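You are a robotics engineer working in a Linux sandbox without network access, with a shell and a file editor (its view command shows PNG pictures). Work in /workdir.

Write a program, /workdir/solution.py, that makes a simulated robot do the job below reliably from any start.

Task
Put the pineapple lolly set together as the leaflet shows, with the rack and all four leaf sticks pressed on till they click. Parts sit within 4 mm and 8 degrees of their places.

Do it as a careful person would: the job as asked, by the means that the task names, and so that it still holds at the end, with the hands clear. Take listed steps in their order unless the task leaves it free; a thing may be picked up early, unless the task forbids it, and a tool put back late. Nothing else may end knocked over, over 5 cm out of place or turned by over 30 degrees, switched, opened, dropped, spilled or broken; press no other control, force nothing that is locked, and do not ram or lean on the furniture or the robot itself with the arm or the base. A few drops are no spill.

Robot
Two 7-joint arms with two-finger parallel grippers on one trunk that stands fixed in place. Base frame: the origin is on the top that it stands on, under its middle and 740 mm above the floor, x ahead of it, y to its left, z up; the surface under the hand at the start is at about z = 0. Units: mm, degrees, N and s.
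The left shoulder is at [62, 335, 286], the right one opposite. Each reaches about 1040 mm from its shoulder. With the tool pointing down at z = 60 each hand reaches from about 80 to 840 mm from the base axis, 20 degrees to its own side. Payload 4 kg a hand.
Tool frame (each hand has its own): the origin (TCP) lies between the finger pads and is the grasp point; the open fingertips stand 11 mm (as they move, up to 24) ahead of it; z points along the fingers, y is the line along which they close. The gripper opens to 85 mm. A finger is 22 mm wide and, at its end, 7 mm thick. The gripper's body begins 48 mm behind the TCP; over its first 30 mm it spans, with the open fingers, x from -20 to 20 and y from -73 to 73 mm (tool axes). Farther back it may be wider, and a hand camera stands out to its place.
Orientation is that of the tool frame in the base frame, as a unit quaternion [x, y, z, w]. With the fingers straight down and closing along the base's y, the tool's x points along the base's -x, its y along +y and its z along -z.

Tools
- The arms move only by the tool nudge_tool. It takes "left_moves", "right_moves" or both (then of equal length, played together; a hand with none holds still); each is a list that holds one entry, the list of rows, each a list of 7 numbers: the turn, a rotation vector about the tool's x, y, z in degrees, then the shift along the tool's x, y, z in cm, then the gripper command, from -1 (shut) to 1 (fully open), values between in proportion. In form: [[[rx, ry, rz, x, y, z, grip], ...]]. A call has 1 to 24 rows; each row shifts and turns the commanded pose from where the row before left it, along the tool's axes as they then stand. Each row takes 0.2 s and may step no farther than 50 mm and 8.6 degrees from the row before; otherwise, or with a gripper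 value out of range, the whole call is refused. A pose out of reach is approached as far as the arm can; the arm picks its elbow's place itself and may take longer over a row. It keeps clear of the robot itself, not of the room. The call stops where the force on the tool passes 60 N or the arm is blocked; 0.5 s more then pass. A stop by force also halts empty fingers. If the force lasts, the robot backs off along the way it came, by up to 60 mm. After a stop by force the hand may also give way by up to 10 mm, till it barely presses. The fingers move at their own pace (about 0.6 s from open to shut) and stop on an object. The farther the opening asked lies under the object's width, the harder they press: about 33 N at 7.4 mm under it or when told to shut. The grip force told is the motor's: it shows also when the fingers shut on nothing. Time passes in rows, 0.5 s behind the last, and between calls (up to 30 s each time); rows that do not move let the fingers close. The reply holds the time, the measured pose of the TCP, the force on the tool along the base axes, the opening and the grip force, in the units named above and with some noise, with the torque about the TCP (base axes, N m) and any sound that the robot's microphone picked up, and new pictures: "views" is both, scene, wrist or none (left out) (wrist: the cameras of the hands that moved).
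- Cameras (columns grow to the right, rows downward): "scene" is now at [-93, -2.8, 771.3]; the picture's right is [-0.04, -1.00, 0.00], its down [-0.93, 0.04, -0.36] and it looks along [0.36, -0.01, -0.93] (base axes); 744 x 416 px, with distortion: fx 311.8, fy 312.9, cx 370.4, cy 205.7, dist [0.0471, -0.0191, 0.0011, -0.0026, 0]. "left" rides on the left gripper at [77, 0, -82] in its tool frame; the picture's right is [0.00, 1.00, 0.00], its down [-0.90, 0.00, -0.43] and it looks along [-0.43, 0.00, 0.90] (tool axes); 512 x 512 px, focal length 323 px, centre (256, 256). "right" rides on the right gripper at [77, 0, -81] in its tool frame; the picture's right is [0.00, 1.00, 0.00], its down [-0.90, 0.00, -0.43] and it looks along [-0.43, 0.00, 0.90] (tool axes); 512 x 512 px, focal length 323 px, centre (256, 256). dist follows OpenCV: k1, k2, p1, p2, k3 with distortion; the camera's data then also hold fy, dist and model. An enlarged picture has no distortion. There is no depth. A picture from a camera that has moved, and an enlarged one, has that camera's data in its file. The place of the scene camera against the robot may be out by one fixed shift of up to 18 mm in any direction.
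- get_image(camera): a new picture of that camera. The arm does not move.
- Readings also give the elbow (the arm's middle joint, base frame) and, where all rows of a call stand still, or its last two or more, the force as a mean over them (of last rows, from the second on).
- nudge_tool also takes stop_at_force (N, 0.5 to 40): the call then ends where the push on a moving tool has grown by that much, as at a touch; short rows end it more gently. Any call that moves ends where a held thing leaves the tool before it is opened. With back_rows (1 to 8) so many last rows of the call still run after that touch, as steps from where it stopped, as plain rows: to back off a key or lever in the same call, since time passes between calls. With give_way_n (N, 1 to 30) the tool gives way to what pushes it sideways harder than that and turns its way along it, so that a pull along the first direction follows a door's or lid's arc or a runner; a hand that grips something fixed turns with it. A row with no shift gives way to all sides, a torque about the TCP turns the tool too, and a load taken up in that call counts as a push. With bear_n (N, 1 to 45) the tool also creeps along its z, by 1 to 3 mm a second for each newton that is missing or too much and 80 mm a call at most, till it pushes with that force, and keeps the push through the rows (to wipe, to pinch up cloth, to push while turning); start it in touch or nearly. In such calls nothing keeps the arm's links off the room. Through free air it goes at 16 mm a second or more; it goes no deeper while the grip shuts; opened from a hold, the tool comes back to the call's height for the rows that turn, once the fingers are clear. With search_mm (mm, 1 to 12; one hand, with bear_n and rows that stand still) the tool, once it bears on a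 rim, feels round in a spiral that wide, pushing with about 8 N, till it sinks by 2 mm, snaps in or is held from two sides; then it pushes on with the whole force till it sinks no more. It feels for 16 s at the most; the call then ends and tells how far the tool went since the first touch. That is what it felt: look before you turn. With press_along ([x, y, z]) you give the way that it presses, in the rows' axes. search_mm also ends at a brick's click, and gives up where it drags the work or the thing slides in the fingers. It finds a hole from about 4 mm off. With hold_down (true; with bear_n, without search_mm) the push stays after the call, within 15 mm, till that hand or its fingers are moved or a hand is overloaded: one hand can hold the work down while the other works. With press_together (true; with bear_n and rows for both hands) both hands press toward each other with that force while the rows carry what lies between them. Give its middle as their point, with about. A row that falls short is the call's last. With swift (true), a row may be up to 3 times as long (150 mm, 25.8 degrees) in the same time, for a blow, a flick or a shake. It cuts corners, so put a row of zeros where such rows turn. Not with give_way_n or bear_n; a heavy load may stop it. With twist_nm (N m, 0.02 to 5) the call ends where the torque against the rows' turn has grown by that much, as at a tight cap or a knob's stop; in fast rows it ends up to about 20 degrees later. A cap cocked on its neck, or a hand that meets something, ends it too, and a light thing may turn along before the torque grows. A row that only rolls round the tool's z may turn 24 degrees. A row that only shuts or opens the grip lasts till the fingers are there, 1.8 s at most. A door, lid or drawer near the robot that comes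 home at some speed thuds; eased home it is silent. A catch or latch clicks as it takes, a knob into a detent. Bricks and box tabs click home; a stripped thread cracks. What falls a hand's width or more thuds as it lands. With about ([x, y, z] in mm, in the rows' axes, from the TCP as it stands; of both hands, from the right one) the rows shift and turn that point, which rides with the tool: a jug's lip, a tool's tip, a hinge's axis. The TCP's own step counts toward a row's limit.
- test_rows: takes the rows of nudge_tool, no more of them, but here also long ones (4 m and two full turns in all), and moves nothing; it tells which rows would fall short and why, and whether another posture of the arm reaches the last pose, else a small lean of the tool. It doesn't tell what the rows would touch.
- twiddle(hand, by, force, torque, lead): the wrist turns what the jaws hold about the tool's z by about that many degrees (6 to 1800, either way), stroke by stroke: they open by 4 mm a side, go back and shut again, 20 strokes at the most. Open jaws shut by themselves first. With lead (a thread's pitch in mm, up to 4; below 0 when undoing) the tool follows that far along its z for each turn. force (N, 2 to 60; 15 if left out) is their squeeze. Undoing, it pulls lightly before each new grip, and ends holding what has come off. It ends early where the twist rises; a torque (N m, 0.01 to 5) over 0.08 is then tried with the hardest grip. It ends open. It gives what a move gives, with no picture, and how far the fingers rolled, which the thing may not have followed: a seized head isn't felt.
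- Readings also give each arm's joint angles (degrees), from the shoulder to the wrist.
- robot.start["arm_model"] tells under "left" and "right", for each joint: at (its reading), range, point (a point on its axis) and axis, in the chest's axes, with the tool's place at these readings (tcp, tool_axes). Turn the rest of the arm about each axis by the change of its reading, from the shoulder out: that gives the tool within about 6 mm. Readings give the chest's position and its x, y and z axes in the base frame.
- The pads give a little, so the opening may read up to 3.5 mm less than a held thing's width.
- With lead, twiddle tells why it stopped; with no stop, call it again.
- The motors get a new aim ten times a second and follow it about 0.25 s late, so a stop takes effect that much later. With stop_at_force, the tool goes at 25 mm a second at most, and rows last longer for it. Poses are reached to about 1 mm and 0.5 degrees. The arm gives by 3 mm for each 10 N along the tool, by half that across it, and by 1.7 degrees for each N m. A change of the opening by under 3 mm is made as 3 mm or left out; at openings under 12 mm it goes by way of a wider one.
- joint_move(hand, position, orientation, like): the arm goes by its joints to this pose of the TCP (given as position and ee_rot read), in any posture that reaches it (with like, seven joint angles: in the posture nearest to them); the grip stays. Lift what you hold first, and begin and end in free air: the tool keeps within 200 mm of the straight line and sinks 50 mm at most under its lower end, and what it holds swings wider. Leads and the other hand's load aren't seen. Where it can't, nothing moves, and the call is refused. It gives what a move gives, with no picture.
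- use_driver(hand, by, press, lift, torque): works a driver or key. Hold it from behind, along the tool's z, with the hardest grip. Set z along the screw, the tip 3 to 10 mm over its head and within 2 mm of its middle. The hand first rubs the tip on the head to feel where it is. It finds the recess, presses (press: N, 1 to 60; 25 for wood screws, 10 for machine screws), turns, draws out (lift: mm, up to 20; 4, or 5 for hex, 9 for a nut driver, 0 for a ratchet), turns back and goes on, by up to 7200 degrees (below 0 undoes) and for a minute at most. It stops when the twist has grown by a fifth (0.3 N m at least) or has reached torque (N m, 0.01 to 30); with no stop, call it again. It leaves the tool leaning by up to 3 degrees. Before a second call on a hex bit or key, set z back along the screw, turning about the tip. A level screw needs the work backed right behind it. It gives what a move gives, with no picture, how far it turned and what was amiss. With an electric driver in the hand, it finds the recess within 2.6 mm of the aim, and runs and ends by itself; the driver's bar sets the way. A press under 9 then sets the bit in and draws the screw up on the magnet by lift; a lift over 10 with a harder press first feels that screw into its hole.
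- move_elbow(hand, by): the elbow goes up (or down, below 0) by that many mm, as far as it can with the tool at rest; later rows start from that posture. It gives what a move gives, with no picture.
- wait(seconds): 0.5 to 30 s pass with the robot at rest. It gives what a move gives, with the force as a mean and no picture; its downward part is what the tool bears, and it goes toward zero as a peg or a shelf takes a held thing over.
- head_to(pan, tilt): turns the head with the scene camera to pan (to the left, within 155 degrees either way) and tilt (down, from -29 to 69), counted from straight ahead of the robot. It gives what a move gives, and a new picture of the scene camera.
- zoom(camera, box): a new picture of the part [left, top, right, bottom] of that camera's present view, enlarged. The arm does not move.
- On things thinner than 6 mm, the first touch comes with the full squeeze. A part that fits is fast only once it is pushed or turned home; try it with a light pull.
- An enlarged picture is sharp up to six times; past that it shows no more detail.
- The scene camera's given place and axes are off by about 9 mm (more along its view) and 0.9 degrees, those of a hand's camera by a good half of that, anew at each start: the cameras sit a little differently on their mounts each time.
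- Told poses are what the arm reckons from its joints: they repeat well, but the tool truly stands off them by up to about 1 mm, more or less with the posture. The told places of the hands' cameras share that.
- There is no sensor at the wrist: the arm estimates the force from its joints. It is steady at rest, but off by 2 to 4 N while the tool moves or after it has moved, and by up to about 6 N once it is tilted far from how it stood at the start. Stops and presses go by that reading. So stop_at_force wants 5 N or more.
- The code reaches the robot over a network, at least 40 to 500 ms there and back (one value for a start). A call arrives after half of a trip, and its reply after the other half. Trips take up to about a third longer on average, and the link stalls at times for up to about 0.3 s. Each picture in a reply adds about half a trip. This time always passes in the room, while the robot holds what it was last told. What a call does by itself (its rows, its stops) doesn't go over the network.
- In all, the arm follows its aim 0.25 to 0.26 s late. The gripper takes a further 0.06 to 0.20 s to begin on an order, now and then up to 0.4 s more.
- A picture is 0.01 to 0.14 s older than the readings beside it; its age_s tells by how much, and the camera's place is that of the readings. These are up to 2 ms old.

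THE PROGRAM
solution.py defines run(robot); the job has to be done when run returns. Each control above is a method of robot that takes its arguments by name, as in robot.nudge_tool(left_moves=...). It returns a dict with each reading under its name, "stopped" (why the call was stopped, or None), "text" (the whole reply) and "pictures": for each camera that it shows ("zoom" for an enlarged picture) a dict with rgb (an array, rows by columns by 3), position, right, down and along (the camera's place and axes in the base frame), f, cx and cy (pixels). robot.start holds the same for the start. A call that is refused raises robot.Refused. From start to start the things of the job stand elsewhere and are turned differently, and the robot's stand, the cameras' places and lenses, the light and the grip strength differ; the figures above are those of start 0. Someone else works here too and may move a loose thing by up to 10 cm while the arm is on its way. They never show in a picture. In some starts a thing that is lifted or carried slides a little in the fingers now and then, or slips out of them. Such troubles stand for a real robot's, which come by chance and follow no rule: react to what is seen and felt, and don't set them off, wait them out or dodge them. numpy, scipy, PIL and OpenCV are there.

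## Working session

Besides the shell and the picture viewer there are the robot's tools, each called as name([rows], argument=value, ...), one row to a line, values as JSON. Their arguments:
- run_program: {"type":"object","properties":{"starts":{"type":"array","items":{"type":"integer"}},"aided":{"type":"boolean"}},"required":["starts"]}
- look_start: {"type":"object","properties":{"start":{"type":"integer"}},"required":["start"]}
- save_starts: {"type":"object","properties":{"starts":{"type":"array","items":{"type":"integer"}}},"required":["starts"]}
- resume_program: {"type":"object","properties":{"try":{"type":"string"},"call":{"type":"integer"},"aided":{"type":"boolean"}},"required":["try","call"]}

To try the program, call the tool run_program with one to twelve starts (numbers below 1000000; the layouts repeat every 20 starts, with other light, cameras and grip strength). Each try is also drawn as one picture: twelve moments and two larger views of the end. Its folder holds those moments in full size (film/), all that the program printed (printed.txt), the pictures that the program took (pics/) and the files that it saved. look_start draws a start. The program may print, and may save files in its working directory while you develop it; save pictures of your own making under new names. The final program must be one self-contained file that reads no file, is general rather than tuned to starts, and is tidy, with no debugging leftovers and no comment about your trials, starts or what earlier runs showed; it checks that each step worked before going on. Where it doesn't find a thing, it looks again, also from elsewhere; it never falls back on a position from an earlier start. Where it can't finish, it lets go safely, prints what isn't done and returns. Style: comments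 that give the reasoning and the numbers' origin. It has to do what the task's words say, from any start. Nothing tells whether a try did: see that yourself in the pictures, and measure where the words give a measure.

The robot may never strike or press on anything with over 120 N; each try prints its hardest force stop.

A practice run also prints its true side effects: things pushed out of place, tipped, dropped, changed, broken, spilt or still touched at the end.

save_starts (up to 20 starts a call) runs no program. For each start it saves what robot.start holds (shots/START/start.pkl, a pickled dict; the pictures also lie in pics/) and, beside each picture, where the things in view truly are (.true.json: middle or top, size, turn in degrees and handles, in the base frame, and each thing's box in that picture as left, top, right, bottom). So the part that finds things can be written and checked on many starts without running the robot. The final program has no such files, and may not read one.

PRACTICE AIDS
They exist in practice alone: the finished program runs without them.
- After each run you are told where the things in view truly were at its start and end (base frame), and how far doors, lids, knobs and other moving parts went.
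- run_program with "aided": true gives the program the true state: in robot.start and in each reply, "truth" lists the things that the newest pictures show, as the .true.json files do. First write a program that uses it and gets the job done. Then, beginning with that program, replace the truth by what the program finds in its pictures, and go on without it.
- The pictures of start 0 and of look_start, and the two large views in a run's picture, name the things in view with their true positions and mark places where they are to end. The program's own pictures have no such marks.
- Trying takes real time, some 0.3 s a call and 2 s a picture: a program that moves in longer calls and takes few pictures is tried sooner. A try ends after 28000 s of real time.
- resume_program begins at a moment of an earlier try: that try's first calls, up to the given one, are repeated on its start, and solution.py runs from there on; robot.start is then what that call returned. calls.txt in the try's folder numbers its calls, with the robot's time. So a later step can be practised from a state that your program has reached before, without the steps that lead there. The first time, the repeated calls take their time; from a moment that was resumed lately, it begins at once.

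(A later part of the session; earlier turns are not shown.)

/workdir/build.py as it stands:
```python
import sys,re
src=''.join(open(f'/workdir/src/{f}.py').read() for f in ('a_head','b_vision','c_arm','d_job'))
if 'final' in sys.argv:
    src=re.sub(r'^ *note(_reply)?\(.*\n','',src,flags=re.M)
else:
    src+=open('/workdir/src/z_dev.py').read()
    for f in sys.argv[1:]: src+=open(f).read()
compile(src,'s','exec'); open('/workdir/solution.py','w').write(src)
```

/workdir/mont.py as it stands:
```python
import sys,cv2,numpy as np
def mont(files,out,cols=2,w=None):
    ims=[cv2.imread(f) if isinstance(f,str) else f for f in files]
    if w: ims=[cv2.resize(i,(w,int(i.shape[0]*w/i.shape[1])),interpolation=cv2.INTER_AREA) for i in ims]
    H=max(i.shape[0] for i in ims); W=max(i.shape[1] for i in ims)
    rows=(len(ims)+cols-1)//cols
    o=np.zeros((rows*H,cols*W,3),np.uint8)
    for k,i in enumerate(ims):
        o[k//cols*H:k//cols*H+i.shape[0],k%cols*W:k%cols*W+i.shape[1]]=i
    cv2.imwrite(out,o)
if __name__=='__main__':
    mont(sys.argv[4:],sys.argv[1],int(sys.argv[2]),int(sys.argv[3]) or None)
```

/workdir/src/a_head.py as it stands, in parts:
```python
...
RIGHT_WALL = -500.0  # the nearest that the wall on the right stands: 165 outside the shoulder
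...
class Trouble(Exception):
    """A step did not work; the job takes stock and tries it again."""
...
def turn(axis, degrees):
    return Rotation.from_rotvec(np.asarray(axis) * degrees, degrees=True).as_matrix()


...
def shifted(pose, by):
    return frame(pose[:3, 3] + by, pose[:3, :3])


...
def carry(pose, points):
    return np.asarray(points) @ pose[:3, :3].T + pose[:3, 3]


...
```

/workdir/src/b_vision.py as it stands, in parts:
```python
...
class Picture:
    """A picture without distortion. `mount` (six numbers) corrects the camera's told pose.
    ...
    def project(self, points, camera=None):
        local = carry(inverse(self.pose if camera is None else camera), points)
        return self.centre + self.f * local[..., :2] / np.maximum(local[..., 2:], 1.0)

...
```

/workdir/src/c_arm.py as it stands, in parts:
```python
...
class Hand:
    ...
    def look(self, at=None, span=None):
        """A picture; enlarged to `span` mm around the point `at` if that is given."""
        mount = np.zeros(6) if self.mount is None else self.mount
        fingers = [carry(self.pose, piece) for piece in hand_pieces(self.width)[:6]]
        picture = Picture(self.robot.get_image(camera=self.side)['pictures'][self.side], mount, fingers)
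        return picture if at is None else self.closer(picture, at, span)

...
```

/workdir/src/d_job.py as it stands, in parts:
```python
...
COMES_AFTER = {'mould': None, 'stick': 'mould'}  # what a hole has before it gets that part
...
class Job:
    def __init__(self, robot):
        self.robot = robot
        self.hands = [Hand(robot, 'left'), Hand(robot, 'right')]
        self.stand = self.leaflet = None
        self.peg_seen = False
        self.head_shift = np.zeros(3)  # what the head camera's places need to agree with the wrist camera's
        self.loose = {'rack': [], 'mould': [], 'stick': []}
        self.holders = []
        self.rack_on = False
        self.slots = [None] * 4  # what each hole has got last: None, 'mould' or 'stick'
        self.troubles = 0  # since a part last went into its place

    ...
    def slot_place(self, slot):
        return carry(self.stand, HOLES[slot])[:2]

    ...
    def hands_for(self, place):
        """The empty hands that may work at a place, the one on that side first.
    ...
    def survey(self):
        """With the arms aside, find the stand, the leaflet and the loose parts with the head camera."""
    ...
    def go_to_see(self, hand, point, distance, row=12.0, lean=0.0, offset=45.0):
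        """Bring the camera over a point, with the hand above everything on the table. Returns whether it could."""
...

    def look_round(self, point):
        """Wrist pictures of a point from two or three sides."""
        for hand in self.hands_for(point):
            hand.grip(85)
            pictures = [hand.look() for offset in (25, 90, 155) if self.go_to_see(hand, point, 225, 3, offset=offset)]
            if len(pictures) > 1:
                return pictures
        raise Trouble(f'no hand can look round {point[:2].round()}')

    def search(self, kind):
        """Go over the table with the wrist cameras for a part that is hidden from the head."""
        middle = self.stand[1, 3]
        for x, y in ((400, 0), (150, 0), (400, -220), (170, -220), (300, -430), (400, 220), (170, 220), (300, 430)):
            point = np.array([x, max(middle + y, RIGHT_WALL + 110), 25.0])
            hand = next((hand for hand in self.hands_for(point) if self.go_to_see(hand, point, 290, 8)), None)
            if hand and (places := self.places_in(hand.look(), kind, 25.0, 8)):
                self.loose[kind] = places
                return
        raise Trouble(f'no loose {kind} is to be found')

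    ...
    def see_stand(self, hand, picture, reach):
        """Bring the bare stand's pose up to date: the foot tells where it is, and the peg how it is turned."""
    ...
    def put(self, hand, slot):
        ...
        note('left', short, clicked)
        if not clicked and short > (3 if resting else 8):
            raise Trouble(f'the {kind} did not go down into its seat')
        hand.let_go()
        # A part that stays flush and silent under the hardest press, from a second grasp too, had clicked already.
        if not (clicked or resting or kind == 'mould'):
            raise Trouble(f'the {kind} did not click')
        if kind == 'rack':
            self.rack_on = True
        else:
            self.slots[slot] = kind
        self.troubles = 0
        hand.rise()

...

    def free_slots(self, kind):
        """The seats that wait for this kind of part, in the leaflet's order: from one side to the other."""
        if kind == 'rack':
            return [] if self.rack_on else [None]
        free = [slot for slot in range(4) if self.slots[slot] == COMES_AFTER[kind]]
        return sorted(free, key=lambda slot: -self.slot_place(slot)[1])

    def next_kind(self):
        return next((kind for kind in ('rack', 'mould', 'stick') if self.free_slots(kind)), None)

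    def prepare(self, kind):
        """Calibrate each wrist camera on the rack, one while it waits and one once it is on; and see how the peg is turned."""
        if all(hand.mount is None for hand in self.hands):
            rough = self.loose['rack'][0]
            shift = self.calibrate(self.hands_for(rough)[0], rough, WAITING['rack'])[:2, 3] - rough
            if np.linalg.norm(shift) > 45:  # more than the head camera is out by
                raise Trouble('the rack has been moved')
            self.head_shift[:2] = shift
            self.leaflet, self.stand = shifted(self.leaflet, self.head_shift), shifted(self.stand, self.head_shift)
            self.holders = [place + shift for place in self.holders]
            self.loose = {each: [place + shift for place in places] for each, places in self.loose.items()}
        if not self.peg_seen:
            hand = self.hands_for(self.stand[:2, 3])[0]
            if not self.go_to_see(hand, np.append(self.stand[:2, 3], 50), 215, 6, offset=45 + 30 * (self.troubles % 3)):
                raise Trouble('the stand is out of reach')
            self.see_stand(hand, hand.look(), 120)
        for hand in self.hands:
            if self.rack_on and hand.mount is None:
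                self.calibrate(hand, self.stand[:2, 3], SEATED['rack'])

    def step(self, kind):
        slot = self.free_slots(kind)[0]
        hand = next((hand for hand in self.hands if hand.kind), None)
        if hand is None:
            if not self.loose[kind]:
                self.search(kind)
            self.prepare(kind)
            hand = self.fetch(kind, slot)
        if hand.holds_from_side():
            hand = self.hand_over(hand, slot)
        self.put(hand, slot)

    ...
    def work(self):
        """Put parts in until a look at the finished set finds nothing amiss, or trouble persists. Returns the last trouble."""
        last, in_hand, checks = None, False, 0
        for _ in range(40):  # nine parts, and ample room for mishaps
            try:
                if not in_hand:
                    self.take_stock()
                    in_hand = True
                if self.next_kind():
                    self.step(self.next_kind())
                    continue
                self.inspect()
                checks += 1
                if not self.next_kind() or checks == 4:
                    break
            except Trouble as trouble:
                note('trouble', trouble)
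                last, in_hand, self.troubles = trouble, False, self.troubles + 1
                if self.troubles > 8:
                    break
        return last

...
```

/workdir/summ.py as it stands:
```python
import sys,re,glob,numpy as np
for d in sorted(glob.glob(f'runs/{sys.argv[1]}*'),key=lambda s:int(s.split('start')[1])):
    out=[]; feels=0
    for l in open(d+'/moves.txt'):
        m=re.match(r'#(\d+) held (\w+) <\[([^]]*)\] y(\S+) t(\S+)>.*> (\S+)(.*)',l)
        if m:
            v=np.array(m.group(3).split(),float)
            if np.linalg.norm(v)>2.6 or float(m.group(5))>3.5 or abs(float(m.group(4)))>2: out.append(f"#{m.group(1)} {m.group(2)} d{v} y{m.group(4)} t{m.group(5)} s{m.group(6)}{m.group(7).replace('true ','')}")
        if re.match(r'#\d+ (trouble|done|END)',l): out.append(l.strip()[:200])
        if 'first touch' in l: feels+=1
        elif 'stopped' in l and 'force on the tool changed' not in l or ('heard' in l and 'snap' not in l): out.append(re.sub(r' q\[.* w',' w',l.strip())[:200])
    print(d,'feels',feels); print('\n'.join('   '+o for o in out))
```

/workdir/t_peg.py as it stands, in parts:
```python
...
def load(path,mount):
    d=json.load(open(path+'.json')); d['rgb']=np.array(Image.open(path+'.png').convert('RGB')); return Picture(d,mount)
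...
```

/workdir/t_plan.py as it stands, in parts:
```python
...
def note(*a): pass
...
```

run_program(starts=[52,53,54,55,56,57,58,59,68,73,64,63])

```text
start 52: the program ran to its end; ended at 352 s after 207 calls; force stops 0; side effects: none; picture: runs/024_start52/film.png
truly, at the start (base frame, mm): lolly stand middle [282.0, -18.0, 35.0], turned 111.0 degrees; lolly mould middle [183.0, 250.0, 40.0], turned -90.0 degrees; lolly mould middle [183.0, 160.0, 40.0], turned -90.0 degrees; lolly mould middle [183.0, -190.0, 40.0], turned -90.0 degrees; lolly mould middle [183.0, -280.0, 40.0], turned -90.0 degrees; lolly rack middle [315.0, 205.0, 16.0], turned -75.0 degrees; leaf stick middle [363.0, -175.0, 56.0], turned -90.0 degrees; leaf stick middle [363.0, -295.0, 56.0], turned -90.0 degrees; leaf stick middle [285.0, -175.0, 56.0], turned -90.0 degrees; leaf stick middle [285.0, -295.0, 56.0], turned -90.0 degrees; leaflet middle [533.0, 65.0, 133.0], turned -87.0 degrees; baking tray middle [273.0, -235.0, 29.0], turned -90.0 degrees; baking tray middle [273.0, 205.0, 6.0], turned -90.0 degrees
truly, at the end (base frame, mm): lolly stand middle [281.0, -18.0, 35.0], turned 111.0 degrees; lolly mould middle [301.0, 24.0, 45.0], turned -63.0 degrees; lolly mould middle [239.0, 0.0, 45.0], turned -96.0 degrees; lolly mould middle [322.0, -38.0, 45.0], turned -97.0 degrees; lolly mould middle [262.0, -60.0, 45.0], turned -60.0 degrees; lolly rack middle [281.0, -18.0, 56.0], turned -69.0 degrees; leaf stick middle [239.0, 0.0, 73.0], turned -56.0 degrees; leaf stick middle [262.0, -60.0, 73.0], turned -44.0 degrees; leaf stick middle [301.0, 24.0, 73.0], turned -54.0 degrees; leaf stick middle [322.0, -38.0, 73.0], turned -11.0 degrees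; baking tray middle [273.0, -235.0, 29.0], turned -90.0 degrees; baking tray middle [273.0, 205.0, 6.0], turned -90.0 degrees; leaflet middle [533.0, 65.0, 133.0], turned -87.0 degrees
#206 done True [stick stick stick stick]
real 158 s cpu 6

start 53: the program ran to its end; ended at 393 s after 207 calls; force stops 0; side effects: none; picture: runs/024_start53/film.png
truly, at the start (base frame, mm): lolly stand middle [301.0, -42.0, 35.0], turned -102.0 degrees; lolly mould middle [181.0, 238.0, 40.0], turned -89.0 degrees; lolly mould middle [182.0, 148.0, 40.0], turned -89.0 degrees; lolly mould middle [177.0, -217.0, 40.0], turned -91.0 degrees; lolly mould middle [175.0, -307.0, 40.0], turned -91.0 degrees; lolly rack middle [314.0, 194.0, 16.0], turned -74.0 degrees; leaf stick middle [357.0, -205.0, 56.0], turned -91.0 degrees; leaf stick middle [355.0, -325.0, 56.0], turned -91.0 degrees; leaf stick middle [279.0, -204.0, 56.0], turned -91.0 degrees; leaf stick middle [277.0, -323.0, 56.0], turned -91.0 degrees; leaflet middle [523.0, -15.0, 133.0], turned -90.0 degrees; baking tray middle [272.0, 194.0, 6.0], turned -89.0 degrees; baking tray middle [266.0, -263.0, 29.0], turned -91.0 degrees
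truly, at the end (base frame, mm): lolly stand middle [300.0, -41.0, 35.0], turned -103.0 degrees; lolly mould middle [275.0, -2.0, 45.0], turned -109.0 degrees; lolly mould middle [340.0, -17.0, 45.0], turned -84.0 degrees; lolly mould middle [262.0, -66.0, 45.0], turned -81.0 degrees; lolly mould middle [326.0, -81.0, 45.0], turned -105.0 degrees; lolly rack middle [300.0, -41.0, 56.0], turned -103.0 degrees; leaf stick middle [340.0, -17.0, 73.0], turned -66.0 degrees; leaf stick middle [326.0, -81.0, 73.0], turned -48.0 degrees; leaf stick middle [275.0, -2.0, 73.0], turned -35.0 degrees; leaf stick middle [262.0, -66.0, 73.0], turned 1.0 degrees; baking tray middle [266.0, -264.0, 29.0], turned -91.0 degrees; baking tray middle [272.0, 194.0, 6.0], turned -89.0 degrees
#206 done True [stick stick stick stick]
real 174 s cpu 7

start 54: the program ran to its end; ended at 342 s after 210 calls; force stops 0; side effects: none; picture: runs/024_start54/film.png
truly, at the start (base frame, mm): lolly stand middle [203.0, 37.0, 35.0], turned 12.0 degrees; lolly mould middle [175.0, 296.0, 40.0], turned -88.0 degrees; lolly mould middle [178.0, 206.0, 40.0], turned -88.0 degrees; lolly mould middle [183.0, -140.0, 40.0], turned -90.0 degrees; lolly mould middle [183.0, -230.0, 40.0], turned -90.0 degrees; lolly rack middle [309.0, 254.0, 16.0], turned -73.0 degrees; leaf stick middle [363.0, -125.0, 56.0], turned -90.0 degrees; leaf stick middle [363.0, -245.0, 56.0], turned -90.0 degrees; leaf stick middle [285.0, -125.0, 56.0], turned -90.0 degrees; leaf stick middle [285.0, -245.0, 56.0], turned -90.0 degrees; leaflet middle [538.0, 28.0, 133.0], turned -92.0 degrees; baking tray middle [273.0, -185.0, 29.0], turned -90.0 degrees; baking tray middle [267.0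, 253.0, 6.0], turned -88.0 degrees
truly, at the end (base frame, mm): lolly stand middle [202.0, 37.0, 35.0], turned 12.0 degrees; lolly mould middle [227.0, 76.0, 45.0], turned -97.0 degrees; lolly mould middle [163.0, 63.0, 45.0], turned -109.0 degrees; lolly mould middle [241.0, 11.0, 45.0], turned -103.0 degrees; lolly mould middle [176.0, -1.0, 45.0], turned -45.0 degrees; lolly rack middle [202.0, 37.0, 56.0], turned -78.0 degrees; leaf stick middle [227.0, 76.0, 73.0], turned -56.0 degrees; leaf stick middle [241.0, 11.0, 73.0], turned -45.0 degrees; leaf stick middle [163.0, 63.0, 73.0], turned -117.0 degrees; leaf stick middle [176.0, -1.0, 73.0], turned 2.0 degrees; baking tray middle [273.0, -183.0, 29.0], turned -90.0 degrees; baking tray middle [267.0, 253.0, 6.0], turned -88.0 degrees; leaflet middle [538.0, 28.0, 133.0], turned -92.0 degrees
#209 done True [stick stick stick stick]
real 157 s cpu 6

start 55: the program ran to its end; ended at 347 s after 211 calls; force stops 0; side effects: none; picture: runs/024_start55/film.png
truly, at the start (base frame, mm): lolly stand middle [282.0, -21.0, 35.0], turned -71.0 degrees; lolly mould middle [183.0, 250.0, 40.0], turned -90.0 degrees; lolly mould middle [183.0, 160.0, 40.0], turned -90.0 degrees; lolly mould middle [179.0, -206.0, 40.0], turned -88.0 degrees; lolly mould middle [181.0, -296.0, 40.0], turned -88.0 degrees; lolly rack middle [315.0, 205.0, 16.0], turned -75.0 degrees; leaf stick middle [358.0, -186.0, 56.0], turned -88.0 degrees; leaf stick middle [362.0, -306.0, 56.0], turned -88.0 degrees; leaf stick middle [280.0, -188.0, 56.0], turned -88.0 degrees; leaf stick middle [284.0, -308.0, 56.0], turned -88.0 degrees; leaflet middle [534.0, -5.0, 133.0], turned -90.0 degrees; baking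 tray middle [270.0, -249.0, 29.0], turned -88.0 degrees
truly, at the end (base frame, mm): lolly stand middle [283.0, -21.0, 35.0], turned -71.0 degrees; lolly mould middle [304.0, 20.0, 45.0], turned -63.0 degrees; lolly mould middle [241.0, -1.0, 45.0], turned -96.0 degrees; lolly mould middle [324.0, -42.0, 45.0], turned -101.0 degrees; lolly mould middle [262.0, -62.0, 45.0], turned -51.0 degrees; lolly rack middle [283.0, -21.0, 56.0], turned -71.0 degrees; leaf stick middle [304.0, 20.0, 73.0], turned -59.0 degrees; leaf stick middle [324.0, -42.0, 73.0], turned -44.0 degrees; leaf stick middle [241.0, -1.0, 73.0], turned -29.0 degrees; leaf stick middle [262.0, -62.0, 73.0], turned 4.0 degrees; baking tray middle [270.0, -249.0, 29.0], turned -89.0 degrees; baking tray middle [273.0, 205.0, 6.0], turned -90.0 degrees
#210 done True [stick stick stick stick]
real 157 s cpu 7

start 56: the program ran to its end; ended at 383 s after 207 calls; force stops 0; side effects: none; picture: runs/024_start56/film.png
truly, at the start (base frame, mm): lolly stand middle [267.0, -18.0, 35.0], turned -93.0 degrees; lolly mould middle [175.0, 239.0, 40.0], turned -90.0 degrees; lolly mould middle [175.0, 149.0, 40.0], turned -90.0 degrees; lolly mould middle [183.0, -190.0, 40.0], turned -90.0 degrees; lolly mould middle [183.0, -280.0, 40.0], turned -90.0 degrees; lolly rack middle [307.0, 194.0, 16.0], turned -75.0 degrees; leaf stick middle [363.0, -175.0, 56.0], turned -90.0 degrees; leaf stick middle [363.0, -295.0, 56.0], turned -90.0 degrees; leaf stick middle [285.0, -175.0, 56.0], turned -90.0 degrees; leaf stick middle [285.0, -295.0, 56.0], turned -90.0 degrees; leaflet middle [528.0, -27.0, 133.0], turned -90.0 degrees; baking tray middle [265.0, 194.0, 6.0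], turned -90.0 degrees; baking tray middle [273.0, -235.0, 29.0], turned -90.0 degrees
truly, at the end (base frame, mm): lolly stand middle [265.0, -20.0, 35.0], turned -93.0 degrees; lolly mould middle [233.0, 15.0, 45.0], turned -113.0 degrees; lolly mould middle [298.0, 11.0, 45.0], turned -71.0 degrees; lolly mould middle [231.0, -50.0, 45.0], turned -66.0 degrees; lolly mould middle [295.0, -54.0, 45.0], turned -95.0 degrees; lolly rack middle [265.0, -20.0, 56.0], turned -93.0 degrees; leaf stick middle [233.0, 15.0, 73.0], turned -55.0 degrees; leaf stick middle [231.0, -50.0, 73.0], turned -37.0 degrees; leaf stick middle [298.0, 11.0, 73.0], turned -56.0 degrees; leaf stick middle [295.0, -54.0, 73.0], turned -6.0 degrees; baking tray middle [273.0, -236.0, 29.0], turned -90.0 degrees; baking tray middle [265.0, 194.0, 6.0], turned -90.0 degrees; leaflet middle [528.0, -27.0, 133.0], turned -90.0 degrees
#206 done True [stick stick stick stick]
real 167 s cpu 7

start 57: the program ran to its end; ended at 343 s after 210 calls; force stops 0; side effects: none; picture: runs/024_start57/film.png
truly, at the start (base frame, mm): lolly stand middle [266.0, -9.0, 35.0], turned 168.0 degrees; lolly mould middle [183.0, 250.0, 40.0], turned -90.0 degrees; lolly mould middle [183.0, 160.0, 40.0], turned -90.0 degrees; lolly mould middle [183.0, -190.0, 40.0], turned -90.0 degrees; lolly mould middle [183.0, -280.0, 40.0], turned -90.0 degrees; lolly rack middle [315.0, 205.0, 16.0], turned -75.0 degrees; leaf stick middle [363.0, -175.0, 56.0], turned -90.0 degrees; leaf stick middle [363.0, -295.0, 56.0], turned -90.0 degrees; leaf stick middle [285.0, -175.0, 56.0], turned -90.0 degrees; leaf stick middle [285.0, -295.0, 56.0], turned -90.0 degrees; leaflet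 middle [530.0, 34.0, 133.0], turned -89.0 degrees; baking tray middle [273.0, 205.0, 6.0], turned -90.0 degrees; baking tray middle [273.0, -235.0, 29.0], turned -90.0 degrees
truly, at the end (base frame, mm): lolly stand middle [266.0, -10.0, 35.0], turned 168.0 degrees; lolly mould middle [241.0, 28.0, 45.0], turned -117.0 degrees; lolly mould middle [305.0, 14.0, 45.0], turned -87.0 degrees; lolly mould middle [227.0, -34.0, 45.0], turned -79.0 degrees; lolly mould middle [290.0, -48.0, 45.0], turned -105.0 degrees; lolly rack middle [266.0, -10.0, 56.0], turned -102.0 degrees; leaf stick middle [241.0, 28.0, 73.0], turned -55.0 degrees; leaf stick middle [227.0, -34.0, 73.0], turned -33.0 degrees; leaf stick middle [305.0, 14.0, 73.0], turned -56.0 degrees; leaf stick middle [290.0, -48.0, 73.0], turned -3.0 degrees; baking tray middle [272.0, -236.0, 29.0], turned -90.0 degrees; baking tray middle [273.0, 205.0, 6.0], turned -90.0 degrees; leaflet middle [530.0, 34.0, 133.0], turned -89.0 degrees
#209 done True [stick stick stick stick]
real 156 s cpu 6

start 58: the program ran to its end; ended at 395 s after 209 calls; force stops 0; side effects: none; picture: runs/024_start58/film.png
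truly, at the start (base frame, mm): lolly stand middle [263.0, 2.0, 35.0], turned -176.0 degrees; lolly mould middle [174.0, 263.0, 40.0], turned -91.0 degrees; lolly mould middle [173.0, 173.0, 40.0], turned -91.0 degrees; lolly mould middle [177.0, -175.0, 40.0], turned -90.0 degrees; lolly mould middle [178.0, -265.0, 40.0], turned -90.0 degrees; lolly rack middle [306.0, 216.0, 16.0], turned -76.0 degrees; leaf stick middle [357.0, -158.0, 56.0], turned -90.0 degrees; leaf stick middle [358.0, -278.0, 56.0], turned -90.0 degrees; leaf stick middle [279.0, -159.0, 56.0], turned -90.0 degrees; leaf stick middle [280.0, -279.0, 56.0], turned -90.0 degrees; leaflet middle [521.0, -64.0, 133.0], turned -90.0 degrees; baking tray middle [264.0, 217.0, 6.0], turned -91.0 degrees; baking tray middle [267.0, -219.0, 29.0], turned -90.0 degrees
truly, at the end (base frame, mm): lolly stand middle [262.0, 1.0, 35.0], turned -176.0 degrees; lolly mould middle [292.0, 36.0, 45.0], turned -96.0 degrees; lolly mould middle [227.0, 32.0, 45.0], turned -96.0 degrees; lolly mould middle [296.0, -29.0, 45.0], turned -106.0 degrees; lolly mould middle [231.0, -33.0, 45.0], turned -75.0 degrees; lolly rack middle [262.0, 1.0, 56.0], turned -86.0 degrees; leaf stick middle [227.0, 32.0, 73.0], turned -54.0 degrees; leaf stick middle [232.0, -33.0, 73.0], turned -35.0 degrees; leaf stick middle [292.0, 36.0, 73.0], turned -62.0 degrees; leaf stick middle [296.0, -29.0, 73.0], turned -6.0 degrees; baking tray middle [268.0, -219.0, 29.0], turned -90.0 degrees; baking tray middle [264.0, 217.0, 6.0], turned -91.0 degrees; leaflet middle [521.0, -64.0, 133.0], turned -90.0 degrees
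#208 done True [stick stick stick stick]
real 168 s cpu 7

start 59: the program ran to its end; ended at 408 s after 208 calls; force stops 0; side effects: none; picture: runs/024_start59/film.png
truly, at the start (base frame, mm): lolly stand middle [251.0, 84.0, 35.0], turned -82.0 degrees; lolly mould middle [183.0, 350.0, 40.0], turned -90.0 degrees; lolly mould middle [183.0, 260.0, 40.0], turned -90.0 degrees; lolly mould middle [183.0, -90.0, 40.0], turned -90.0 degrees; lolly mould middle [183.0, -180.0, 40.0], turned -90.0 degrees; lolly rack middle [315.0, 305.0, 16.0], turned -75.0 degrees; leaf stick middle [363.0, -75.0, 56.0], turned -90.0 degrees; leaf stick middle [363.0, -195.0, 56.0], turned -90.0 degrees; leaf stick middle [285.0, -75.0, 56.0], turned -90.0 degrees; leaf stick middle [285.0, -195.0, 56.0], turned -90.0 degrees; leaflet middle [537.0, 87.0, 133.0], turned -91.0 degrees; baking tray middle [273.0, -135.0, 29.0], turned -90.0 degrees; baking tray middle [273.0, 305.0, 6.0], turned -90.0 degrees
truly, at the end (base frame, mm): lolly stand middle [252.0, 85.0, 35.0], turned -83.0 degrees; lolly mould middle [281.0, 122.0, 45.0], turned -127.0 degrees; lolly mould middle [217.0, 113.0, 45.0], turned -114.0 degrees; lolly mould middle [287.0, 57.0, 45.0], turned -138.0 degrees; lolly mould middle [224.0, 49.0, 45.0], turned -60.0 degrees; lolly rack middle [252.0, 85.0, 56.0], turned -83.0 degrees; leaf stick middle [217.0, 113.0, 73.0], turned -60.0 degrees; leaf stick middle [224.0, 49.0, 73.0], turned -49.0 degrees; leaf stick middle [281.0, 122.0, 73.0], turned -75.0 degrees; leaf stick middle [287.0, 57.0, 73.0], turned -31.0 degrees; baking tray middle [273.0, 305.0, 6.0], turned -90.0 degrees; baking tray middle [273.0, -136.0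, 29.0], turned -90.0 degrees
#207 done True [stick stick stick stick]
real 176 s cpu 6

start 68: the program ran to its end; ended at 398 s after 214 calls; force stops 0; side effects: none; picture: runs/024_start68/film.png
truly, at the start (base frame, mm): lolly stand middle [305.0, -10.0, 35.0], turned -79.0 degrees; lolly mould middle [182.0, 252.0, 40.0], turned -90.0 degrees; lolly mould middle [181.0, 162.0, 40.0], turned -90.0 degrees; lolly mould middle [178.0, -216.0, 40.0], turned -93.0 degrees; lolly mould middle [174.0, -306.0, 40.0], turned -93.0 degrees; lolly rack middle [314.0, 207.0, 16.0], turned -75.0 degrees; leaf stick middle [359.0, -211.0, 56.0], turned -93.0 degrees; leaf stick middle [353.0, -330.0, 56.0], turned -93.0 degrees; leaf stick middle [281.0, -207.0, 56.0], turned -93.0 degrees; leaf stick middle [275.0, -326.0, 56.0], turned -93.0 degrees; leaflet middle [531.0, -65.0, 133.0], turned -90.0 degrees; baking tray middle [266.0, -266.0, 29.0], turned -93.0 degrees; baking tray middle [272.0, 207.0, 6.0], turned -90.0 degrees
truly, at the end (base frame, mm): lolly stand middle [306.0, -11.0, 35.0], turned -79.0 degrees; lolly mould middle [333.0, 27.0, 45.0], turned -78.0 degrees; lolly mould middle [268.0, 13.0, 45.0], turned -91.0 degrees; lolly mould middle [344.0, -38.0, 45.0], turned -89.0 degrees; lolly mould middle [281.0, -51.0, 45.0], turned 39.0 degrees; lolly rack middle [306.0, -11.0, 56.0], turned -79.0 degrees; leaf stick middle [268.0, 13.0, 73.0], turned -60.0 degrees; leaf stick middle [281.0, -51.0, 73.0], turned -36.0 degrees; leaf stick middle [333.0, 27.0, 73.0], turned -39.0 degrees; leaf stick middle [344.0, -38.0, 73.0], turned -13.0 degrees; baking tray middle [266.0, -266.0, 29.0], turned -93.0 degrees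; baking tray middle [272.0, 207.0, 6.0], turned -90.0 degrees; leaflet middle [531.0, -65.0, 133.0], turned -90.0 degrees
#213 done True [stick stick stick stick]
real 177 s cpu 7

start 73: the program ran to its end; ended at 375 s after 208 calls; force stops 0; side effects: none; picture: runs/024_start73/film.png
truly, at the start (base frame, mm): lolly stand middle [301.0, -42.0, 35.0], turned -102.0 degrees; lolly mould middle [181.0, 238.0, 40.0], turned -89.0 degrees; lolly mould middle [182.0, 148.0, 40.0], turned -89.0 degrees; lolly mould middle [177.0, -217.0, 40.0], turned -91.0 degrees; lolly mould middle [175.0, -307.0, 40.0], turned -91.0 degrees; lolly rack middle [314.0, 194.0, 16.0], turned -74.0 degrees; leaf stick middle [357.0, -205.0, 56.0], turned -91.0 degrees; leaf stick middle [355.0, -325.0, 56.0], turned -91.0 degrees; leaf stick middle [279.0, -204.0, 56.0], turned -91.0 degrees; leaf stick middle [277.0, -323.0, 56.0], turned -91.0 degrees; leaflet middle [523.0, -15.0, 133.0], turned -90.0 degrees; baking tray middle [266.0, -263.0, 29.0], turned -91.0 degrees; baking tray middle [272.0, 194.0, 6.0], turned -89.0 degrees
truly, at the end (base frame, mm): lolly stand middle [300.0, -42.0, 35.0], turned -102.0 degrees; lolly mould middle [275.0, -4.0, 45.0], turned -110.0 degrees; lolly mould middle [339.0, -16.0, 45.0], turned -83.0 degrees; lolly mould middle [262.0, -67.0, 45.0], turned -81.0 degrees; lolly mould middle [325.0, -81.0, 45.0], turned -103.0 degrees; lolly rack middle [300.0, -42.0, 56.0], turned -102.0 degrees; leaf stick middle [339.0, -16.0, 73.0], turned -66.0 degrees; leaf stick middle [325.0, -81.0, 73.0], turned -33.0 degrees; leaf stick middle [275.0, -4.0, 73.0], turned -33.0 degrees; leaf stick middle [262.0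, -67.0, 73.0], turned 65.0 degrees; baking tray middle [266.0, -264.0, 29.0], turned -91.0 degrees; baking tray middle [272.0, 194.0, 6.0], turned -89.0 degrees
#207 done True [stick stick stick stick]
real 165 s cpu 6

start 64: the program ran to its end; ended at 401 s after 248 calls; force stops 0; side effects: none; picture: runs/024_start64/film.png
truly, at the start (base frame, mm): lolly stand middle [318.0, -23.0, 35.0], turned 73.0 degrees; lolly mould middle [183.0, 250.0, 40.0], turned -90.0 degrees; lolly mould middle [183.0, 160.0, 40.0], turned -90.0 degrees; lolly mould middle [174.0, -208.0, 40.0], turned -90.0 degrees; lolly mould middle [173.0, -298.0, 40.0], turned -90.0 degrees; lolly rack middle [315.0, 205.0, 16.0], turned -75.0 degrees; leaf stick middle [354.0, -194.0, 56.0], turned -90.0 degrees; leaf stick middle [353.0, -314.0, 56.0], turned -90.0 degrees; leaf stick middle [276.0, -193.0, 56.0], turned -90.0 degrees; leaf stick middle [275.0, -313.0, 56.0], turned -90.0 degrees; leaflet middle [539.0, -32.0, 133.0], turned -91.0 degrees; baking tray middle [264.0, -253.0, 29.0], turned -90.0 degrees; baking tray middle [273.0, 205.0, 6.0], turned -90.0 degrees
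truly, at the end (base frame, mm): lolly stand middle [318.0, -23.0, 35.0], turned 73.0 degrees; lolly mould middle [296.0, 17.0, 45.0], turned -109.0 degrees; lolly mould middle [339.0, -64.0, 45.0], turned -117.0 degrees; lolly mould middle [358.0, -2.0, 45.0], turned -104.0 degrees; lolly mould middle [278.0, -44.0, 45.0], turned -53.0 degrees; lolly rack middle [318.0, -23.0, 56.0], turned -107.0 degrees; leaf stick middle [296.0, 17.0, 73.0], turned -60.0 degrees; leaf stick middle [278.0, -44.0, 73.0], turned 20.0 degrees; leaf stick middle [358.0, -2.0, 73.0], turned -44.0 degrees; leaf stick middle [339.0, -64.0, 73.0], turned -6.0 degrees; baking tray middle [264.0, -253.0, 29.0], turned -90.0 degrees; baking tray middle [273.0, 205.0, 6.0], turned -90.0 degrees; leaflet middle [539.0, -32.0, 133.0], turned -91.0 degrees
#63 trouble the mould is no longer where it was seen
#247 done True [stick stick stick stick]
real 185 s cpu 8

start 63: the program ran to its end; ended at 432 s after 232 calls; force stops 0; side effects: none; picture: runs/024_start63/film.png
truly, at the start (base frame, mm): lolly stand middle [255.0, 165.0, 35.0], turned -90.0 degrees; lolly mould middle [178.0, 418.0, 40.0], turned -90.0 degrees; lolly mould middle [178.0, 328.0, 40.0], turned -90.0 degrees; lolly mould middle [183.0, -40.0, 40.0], turned -90.0 degrees; lolly mould middle [183.0, -130.0, 40.0], turned -90.0 degrees; lolly rack middle [310.0, 373.0, 16.0], turned -75.0 degrees; leaf stick middle [363.0, -25.0, 56.0], turned -90.0 degrees; leaf stick middle [363.0, -145.0, 56.0], turned -90.0 degrees; leaf stick middle [285.0, -25.0, 56.0], turned -90.0 degrees; leaf stick middle [285.0, -145.0, 56.0], turned -90.0 degrees; leaflet middle [529.0, 135.0, 133.0], turned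 -91.0 degrees; baking tray middle [273.0, -85.0, 29.0], turned -90.0 degrees; baking tray middle [268.0, 373.0, 6.0], turned -90.0 degrees
truly, at the end (base frame, mm): lolly stand middle [254.0, 167.0, 35.0], turned -90.0 degrees; lolly mould middle [222.0, 200.0, 45.0], turned -161.0 degrees; lolly mould middle [288.0, 199.0, 45.0], turned -102.0 degrees; lolly mould middle [222.0, 135.0, 45.0], turned -62.0 degrees; lolly mould middle [288.0, 135.0, 45.0], turned -147.0 degrees; lolly rack middle [254.0, 167.0, 56.0], turned -90.0 degrees; leaf stick middle [222.0, 200.0, 73.0], turned -62.0 degrees; leaf stick middle [288.0, 135.0, 73.0], turned -55.0 degrees; leaf stick middle [288.0, 199.0, 73.0], turned -77.0 degrees; leaf stick middle [222.0, 135.0, 73.0], turned -45.0 degrees; baking tray middle [268.0, 373.0, 6.0], turned -90.0 degrees; baking tray middle [273.0, -85.0, 29.0], turned -90.0 degrees
#98 trouble the mould is no longer where it was seen
#231 done True [stick stick stick stick]
real 187 s cpu 7
```

```bash
cd /workdir && python3 -c "
import json;d=json.load(open('shots/0/pics/000_scene.true.json'));print({k:(v if k!='things' else '') for k,v in d.items()})
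for t in d['things'][:14:3]: print(t)
"; ls pics tmp start0/pics; ls runs/001*/pics | head -30
```

```text
{'time_s': 0.0, 'things': ''}
{'name': 'lolly stand', 'centre': [277.0, -1.0, 35.0], 'size': [152.0, 152.0, 70.0], 'yaw': -91.0, 'tilt': 0, 'foot_top_z': [0.0, 70.0], 'box': [333, 160, 390, 213]}
{'name': 'lolly mould', 'centre': [179.0, -170.0, 40.0], 'size': [42.0, 42.0, 72.0], 'yaw': -91.0, 'tilt': 0, 'foot_top_z': [4.0, 76.0], 'box': [423, 200, 444, 224]}
{'name': 'leaf stick', 'centre': [359.0, -157.0, 56.0], 'size': [46.0, 46.0, 95.0], 'yaw': -91.0, 'tilt': 0, 'foot_top_z': [8.0, 103.0], 'box': [412, 133, 430, 152]}
{'name': 'leaf stick', 'centre': [279.0, -276.0, 56.0], 'size': [46.0, 46.0, 95.0], 'yaw': -91.0, 'tilt': 0, 'foot_top_z': [8.0, 103.0], 'box': [462, 159, 482, 179]}
{'name': 'baking tray', 'centre': [268.0, -216.0, 29.0], 'size': [210.0, 280.0, 58.0], 'yaw': -91.0, 'tilt': 0, 'foot_top_z': [0.0, 58.0], 'box': [401, 138, 491, 238]}
pics:

start0/pics:
000_left.json
000_left.png
000_right.json
000_right.png
000_scene.json
000_scene.png

tmp:
cal9.npy
cfg.py
cfg2.py
held.pkl
hov.jpg
m.jpg
m.png
m2.jpg
mc0.txt
mc1.txt
model9.py
p3.py
probe.py
probe2.py
prof.py
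s0.png
s1.png
s2.png
sheet0.jpg
sheet1.jpg
src_019
stemw.py
top0.png
top13.png
top16.png
top3.png
top5.png
top8.pngls: cannot access 'runs/001*/pics': No such file or directory
```

```bash
cd /workdir && cat > tmp/leaf.py <<'E'

def run(robot):
    job = Job(robot)
    job.survey()
    print(job.leaflet[:3, 3])
    wide = Picture(robot.head_to(pan=0, tilt=45)['pictures']['scene'])
    c = wide.project(carry(job.leaflet, [[0, 215, 0], [0, -215, 0], [190, 215, 270], [190, -215, 270]]))
    low, high = c.min(0) - 6, c.max(0) + 6
    mid = (low[0] + high[0]) / 2
    for a, b in ((low[0], mid + 10), (mid - 10, high[0])):
        robot.zoom(camera='scene', box=[int(a), int(low[1]), int(b), int(high[1])])
E
python3 build.py tmp/leaf.py
```

```text
(no output)
```

run_program(starts=[2], aided=true)

```text
start 2: the program ran to its end; ended at 11 s after 8 calls; force stops 0; side effects: none; picture: runs/025_start2/film.png
truly, at the start (base frame, mm): lolly stand middle [255.0, 34.0, 35.0], turned -20.0 degrees; lolly mould middle [233.0, 300.0, 40.0], turned -90.0 degrees; lolly mould middle [233.0, 210.0, 40.0], turned -90.0 degrees; lolly mould middle [224.0, -159.0, 40.0], turned -87.0 degrees; lolly mould middle [228.0, -249.0, 40.0], turned -87.0 degrees; lolly rack middle [365.0, 255.0, 16.0], turned -75.0 degrees; leaf stick middle [404.0, -136.0, 56.0], turned -87.0 degrees; leaf stick middle [409.0, -256.0, 56.0], turned -87.0 degrees; leaf stick middle [326.0, -139.0, 56.0], turned -87.0 degrees; leaf stick middle [331.0, -259.0, 56.0], turned -87.0 degrees; leaflet middle [579.0, 27.0, 133.0], turned -88.0 degrees; baking tray middle [316.0, -200.0, 29.0], turned -87.0 degrees; baking tray middle [323.0, 255.0, 6.0], turned -90.0 degrees
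truly, at the end (base frame, mm): lolly stand middle [255.0, 34.0, 35.0], turned -20.0 degrees; lolly mould middle [233.0, 300.0, 40.0], turned -90.0 degrees; lolly mould middle [233.0, 210.0, 40.0], turned -90.0 degrees; lolly mould middle [224.0, -159.0, 40.0], turned -87.0 degrees; lolly mould middle [228.0, -249.0, 40.0], turned -87.0 degrees; lolly rack middle [365.0, 255.0, 16.0], turned -75.0 degrees; leaf stick middle [404.0, -136.0, 56.0], turned -87.0 degrees; leaf stick middle [409.0, -256.0, 56.0], turned -87.0 degrees; leaf stick middle [326.0, -139.0, 56.0], turned -87.0 degrees; leaf stick middle [331.0, -259.0, 56.0], turned -87.0 degrees; baking tray middle [323.0, 255.0, 6.0], turned -90.0 degrees; baking tray middle [316.0, -200.0, 29.0], turned -87.0 degrees
[471.  25.   0.]
```

```bash
cd /workdir && python3 build.py final && ls runs/025_start2/pics/*.png && python3 mont.py tmp/m.jpg 2 760 $(ls runs/025_start2/pics/*zoom*.png | tail -2)
```

```text
runs/025_start2/pics/000_left.png
runs/025_start2/pics/000_right.png
runs/025_start2/pics/000_scene.png
runs/025_start2/pics/005_scene.png
runs/025_start2/pics/006_zoom.png
runs/025_start2/pics/007_scene.png
runs/025_start2/pics/008_zoom.png
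runs/025_start2/pics/009_zoom.png
```

View /workdir/tmp/m.jpg

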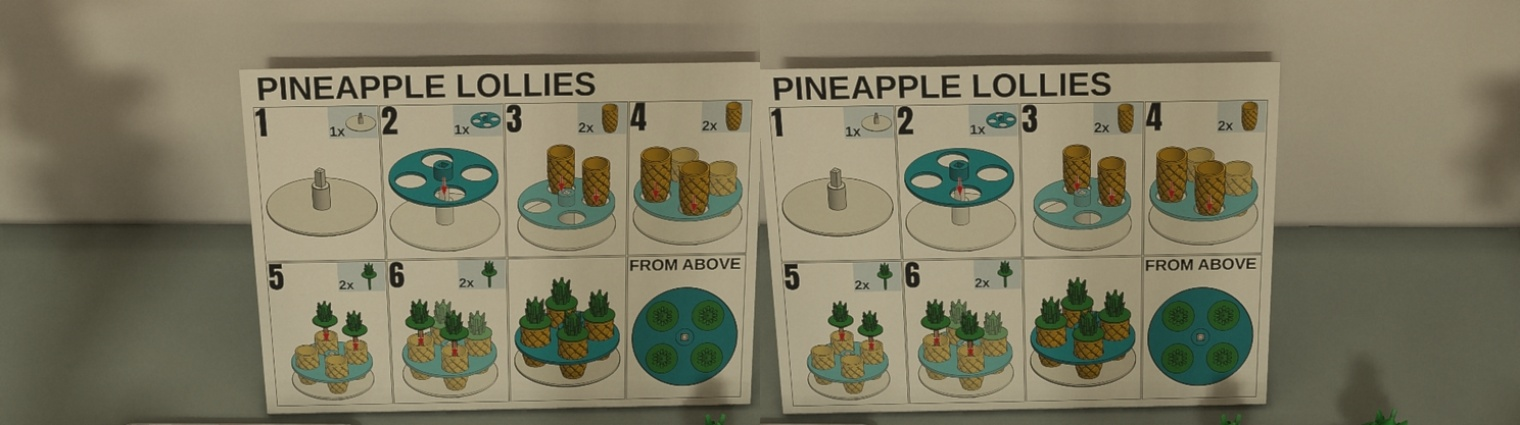

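```bash
cd /workdir && python3 summ.py 024 | grep -v "done True" | cut -c1-120; python3 - <<'E'
p='src/d_job.py'; s=open(p).read()
s=s.replace("""        self.troubles = 0  # since a part""","""        self.order = range(4)  # in which the holes are filled
        self.troubles = 0  # since a part""")
s=s.replace("""            self.rack_on = True
        else:""","""            # The leaflet fills two neighbouring holes and then the other two, alike with moulds and with sticks.
            self.rack_on, self.order = True, sorted(range(4), key=lambda each: -self.slot_place(each)[1])
        else:""")
old=s[s.index("    def free_slots(self"):s.index("    def next_kind(self")]
s=s.replace(old,'''    def free_slots(self, kind):
        """The seats that wait for this kind of part."""
        if kind == 'rack':
            return [] if self.rack_on else [None]
        return [slot for slot in self.order if self.slots[slot] == COMES_AFTER[kind]]

''')
old=s[s.index("        if not self.peg_seen:\n"):s.index("        for hand in self.hands:\n            if self.rack_on and hand.mount is None")]
s=s.replace(old,'''        if not self.peg_seen:
            hand = self.viewer(np.append(self.stand[:2, 3], 50), 215, 6, offset=45 + 30 * (self.troubles % 3))
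            if hand is None:
                raise Trouble('the stand is out of reach')
            self.see_stand(hand, hand.look(), 120)
''')
s=s.replace('''    def look_round(self''','''    def viewer(self, point, *view, **options):
        """The first hand that gets its camera over a point, or None."""
        return next((hand for hand in self.hands_for(point) if self.go_to_see(hand, point, *view, **options)), None)

    def look_round(self''')
s=s.replace("""            point = np.array([x, max(middle + y, RIGHT_WALL + 110), 25.0])
            hand = next((hand for hand in self.hands_for(point) if self.go_to_see(hand, point, 290, 8)), None)
""","""            hand = self.viewer(np.array([x, max(middle + y, RIGHT_WALL + 110), 25.0]), 290, 8)
""")
s=s.replace("    def prepare(self, kind):","    def prepare(self):").replace("self.prepare(kind)","self.prepare()")
s=s.replace("""            except Trouble as trouble:
                note('trouble', trouble)""","""            except (Trouble, ValueError) as trouble:  # the latter from a fit that finds no sense in its picture
                note('trouble', trouble)""")
open(p,'w').write(s)
E
cat > tmp/cfg3.py <<'E'

# practice only: falsify the belief of where the set stands, as if it had been moved
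import zlib
_B = {'done': set()}
_ss = Job.see_seat
def _see_seat(self, hand, slot, picture, target, close):
    if 'rng' not in _B: _B['rng'] = np.random.default_rng(zlib.crc32(self.robot.start['pictures']['scene']['rgb'].tobytes()))
    key = (hand.kind, sum(s == hand.kind for s in self.slots) if hand.kind != 'rack' else 0)
    hit = not close and key in (('rack', 0), ('mould', 1), ('mould', 3), ('stick', 0), ('stick', 2)) and key not in _B['done']
    if hit:
        _B['done'].add(key); by = _B['rng'].uniform(25, 70) * turn(Z, _B['rng'].uniform(0, 360)) @ X
        note('done', 'FALSIFY', key, by.round())
        target = _ss(self, hand, slot, picture, target, close)
        self.stand = shifted(self.stand, by)
        return shifted(target, by)
    return _ss(self, hand, slot, picture, target, close)
Job.see_seat = _see_seat
E
python3 build.py tmp/cfg3.py
```

```text
runs/024_start52 feels 0
runs/024_start53 feels 0
   #37 rack d[-0.45 -0.11 -1.91] y-2.6 t0.1 s0.97 
   #171 stick d[-2.37 -0.97  1.27] y-0.2 t0.2 s0.86 
runs/024_start54 feels 0
runs/024_start55 feels 0
runs/024_start56 feels 0
runs/024_start57 feels 0
runs/024_start58 feels 0
   #32 rack d[ 0.08 -0.53 -8.01] y-5.8 t0.2 s0.88 
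   #138 stick d[-0.01 -0.28 -8.7 ] y-0.1 t0.1 s0.89 
   #155 stick d[ 0.   -0.8  -6.02] y0.1 t0.2 s0.84 
runs/024_start59 feels 0
   #171 stick d[-1.16 -2.1   1.29] y0.2 t0.4 s0.96 
runs/024_start63 feels 0
   #98 trouble the mould is no longer where it was seen
   #210 stick d[ 0.65  0.57 -9.62] y-0.2 t0.4 s1.00 
   #213 stick d[-0.01  0.55 -5.26] y0.1 t0.1 s0.78 
runs/024_start64 feels 0
   #63 trouble the mould is no longer where it was seen
   #212 stick d[1.26 1.09 2.24] y0.4 t0.3 s0.83 
runs/024_start68 feels 1
   #128 mould d[3.3  0.33 0.92] y0.0 t0.0 s0.45 
runs/024_start73 feels 0
```

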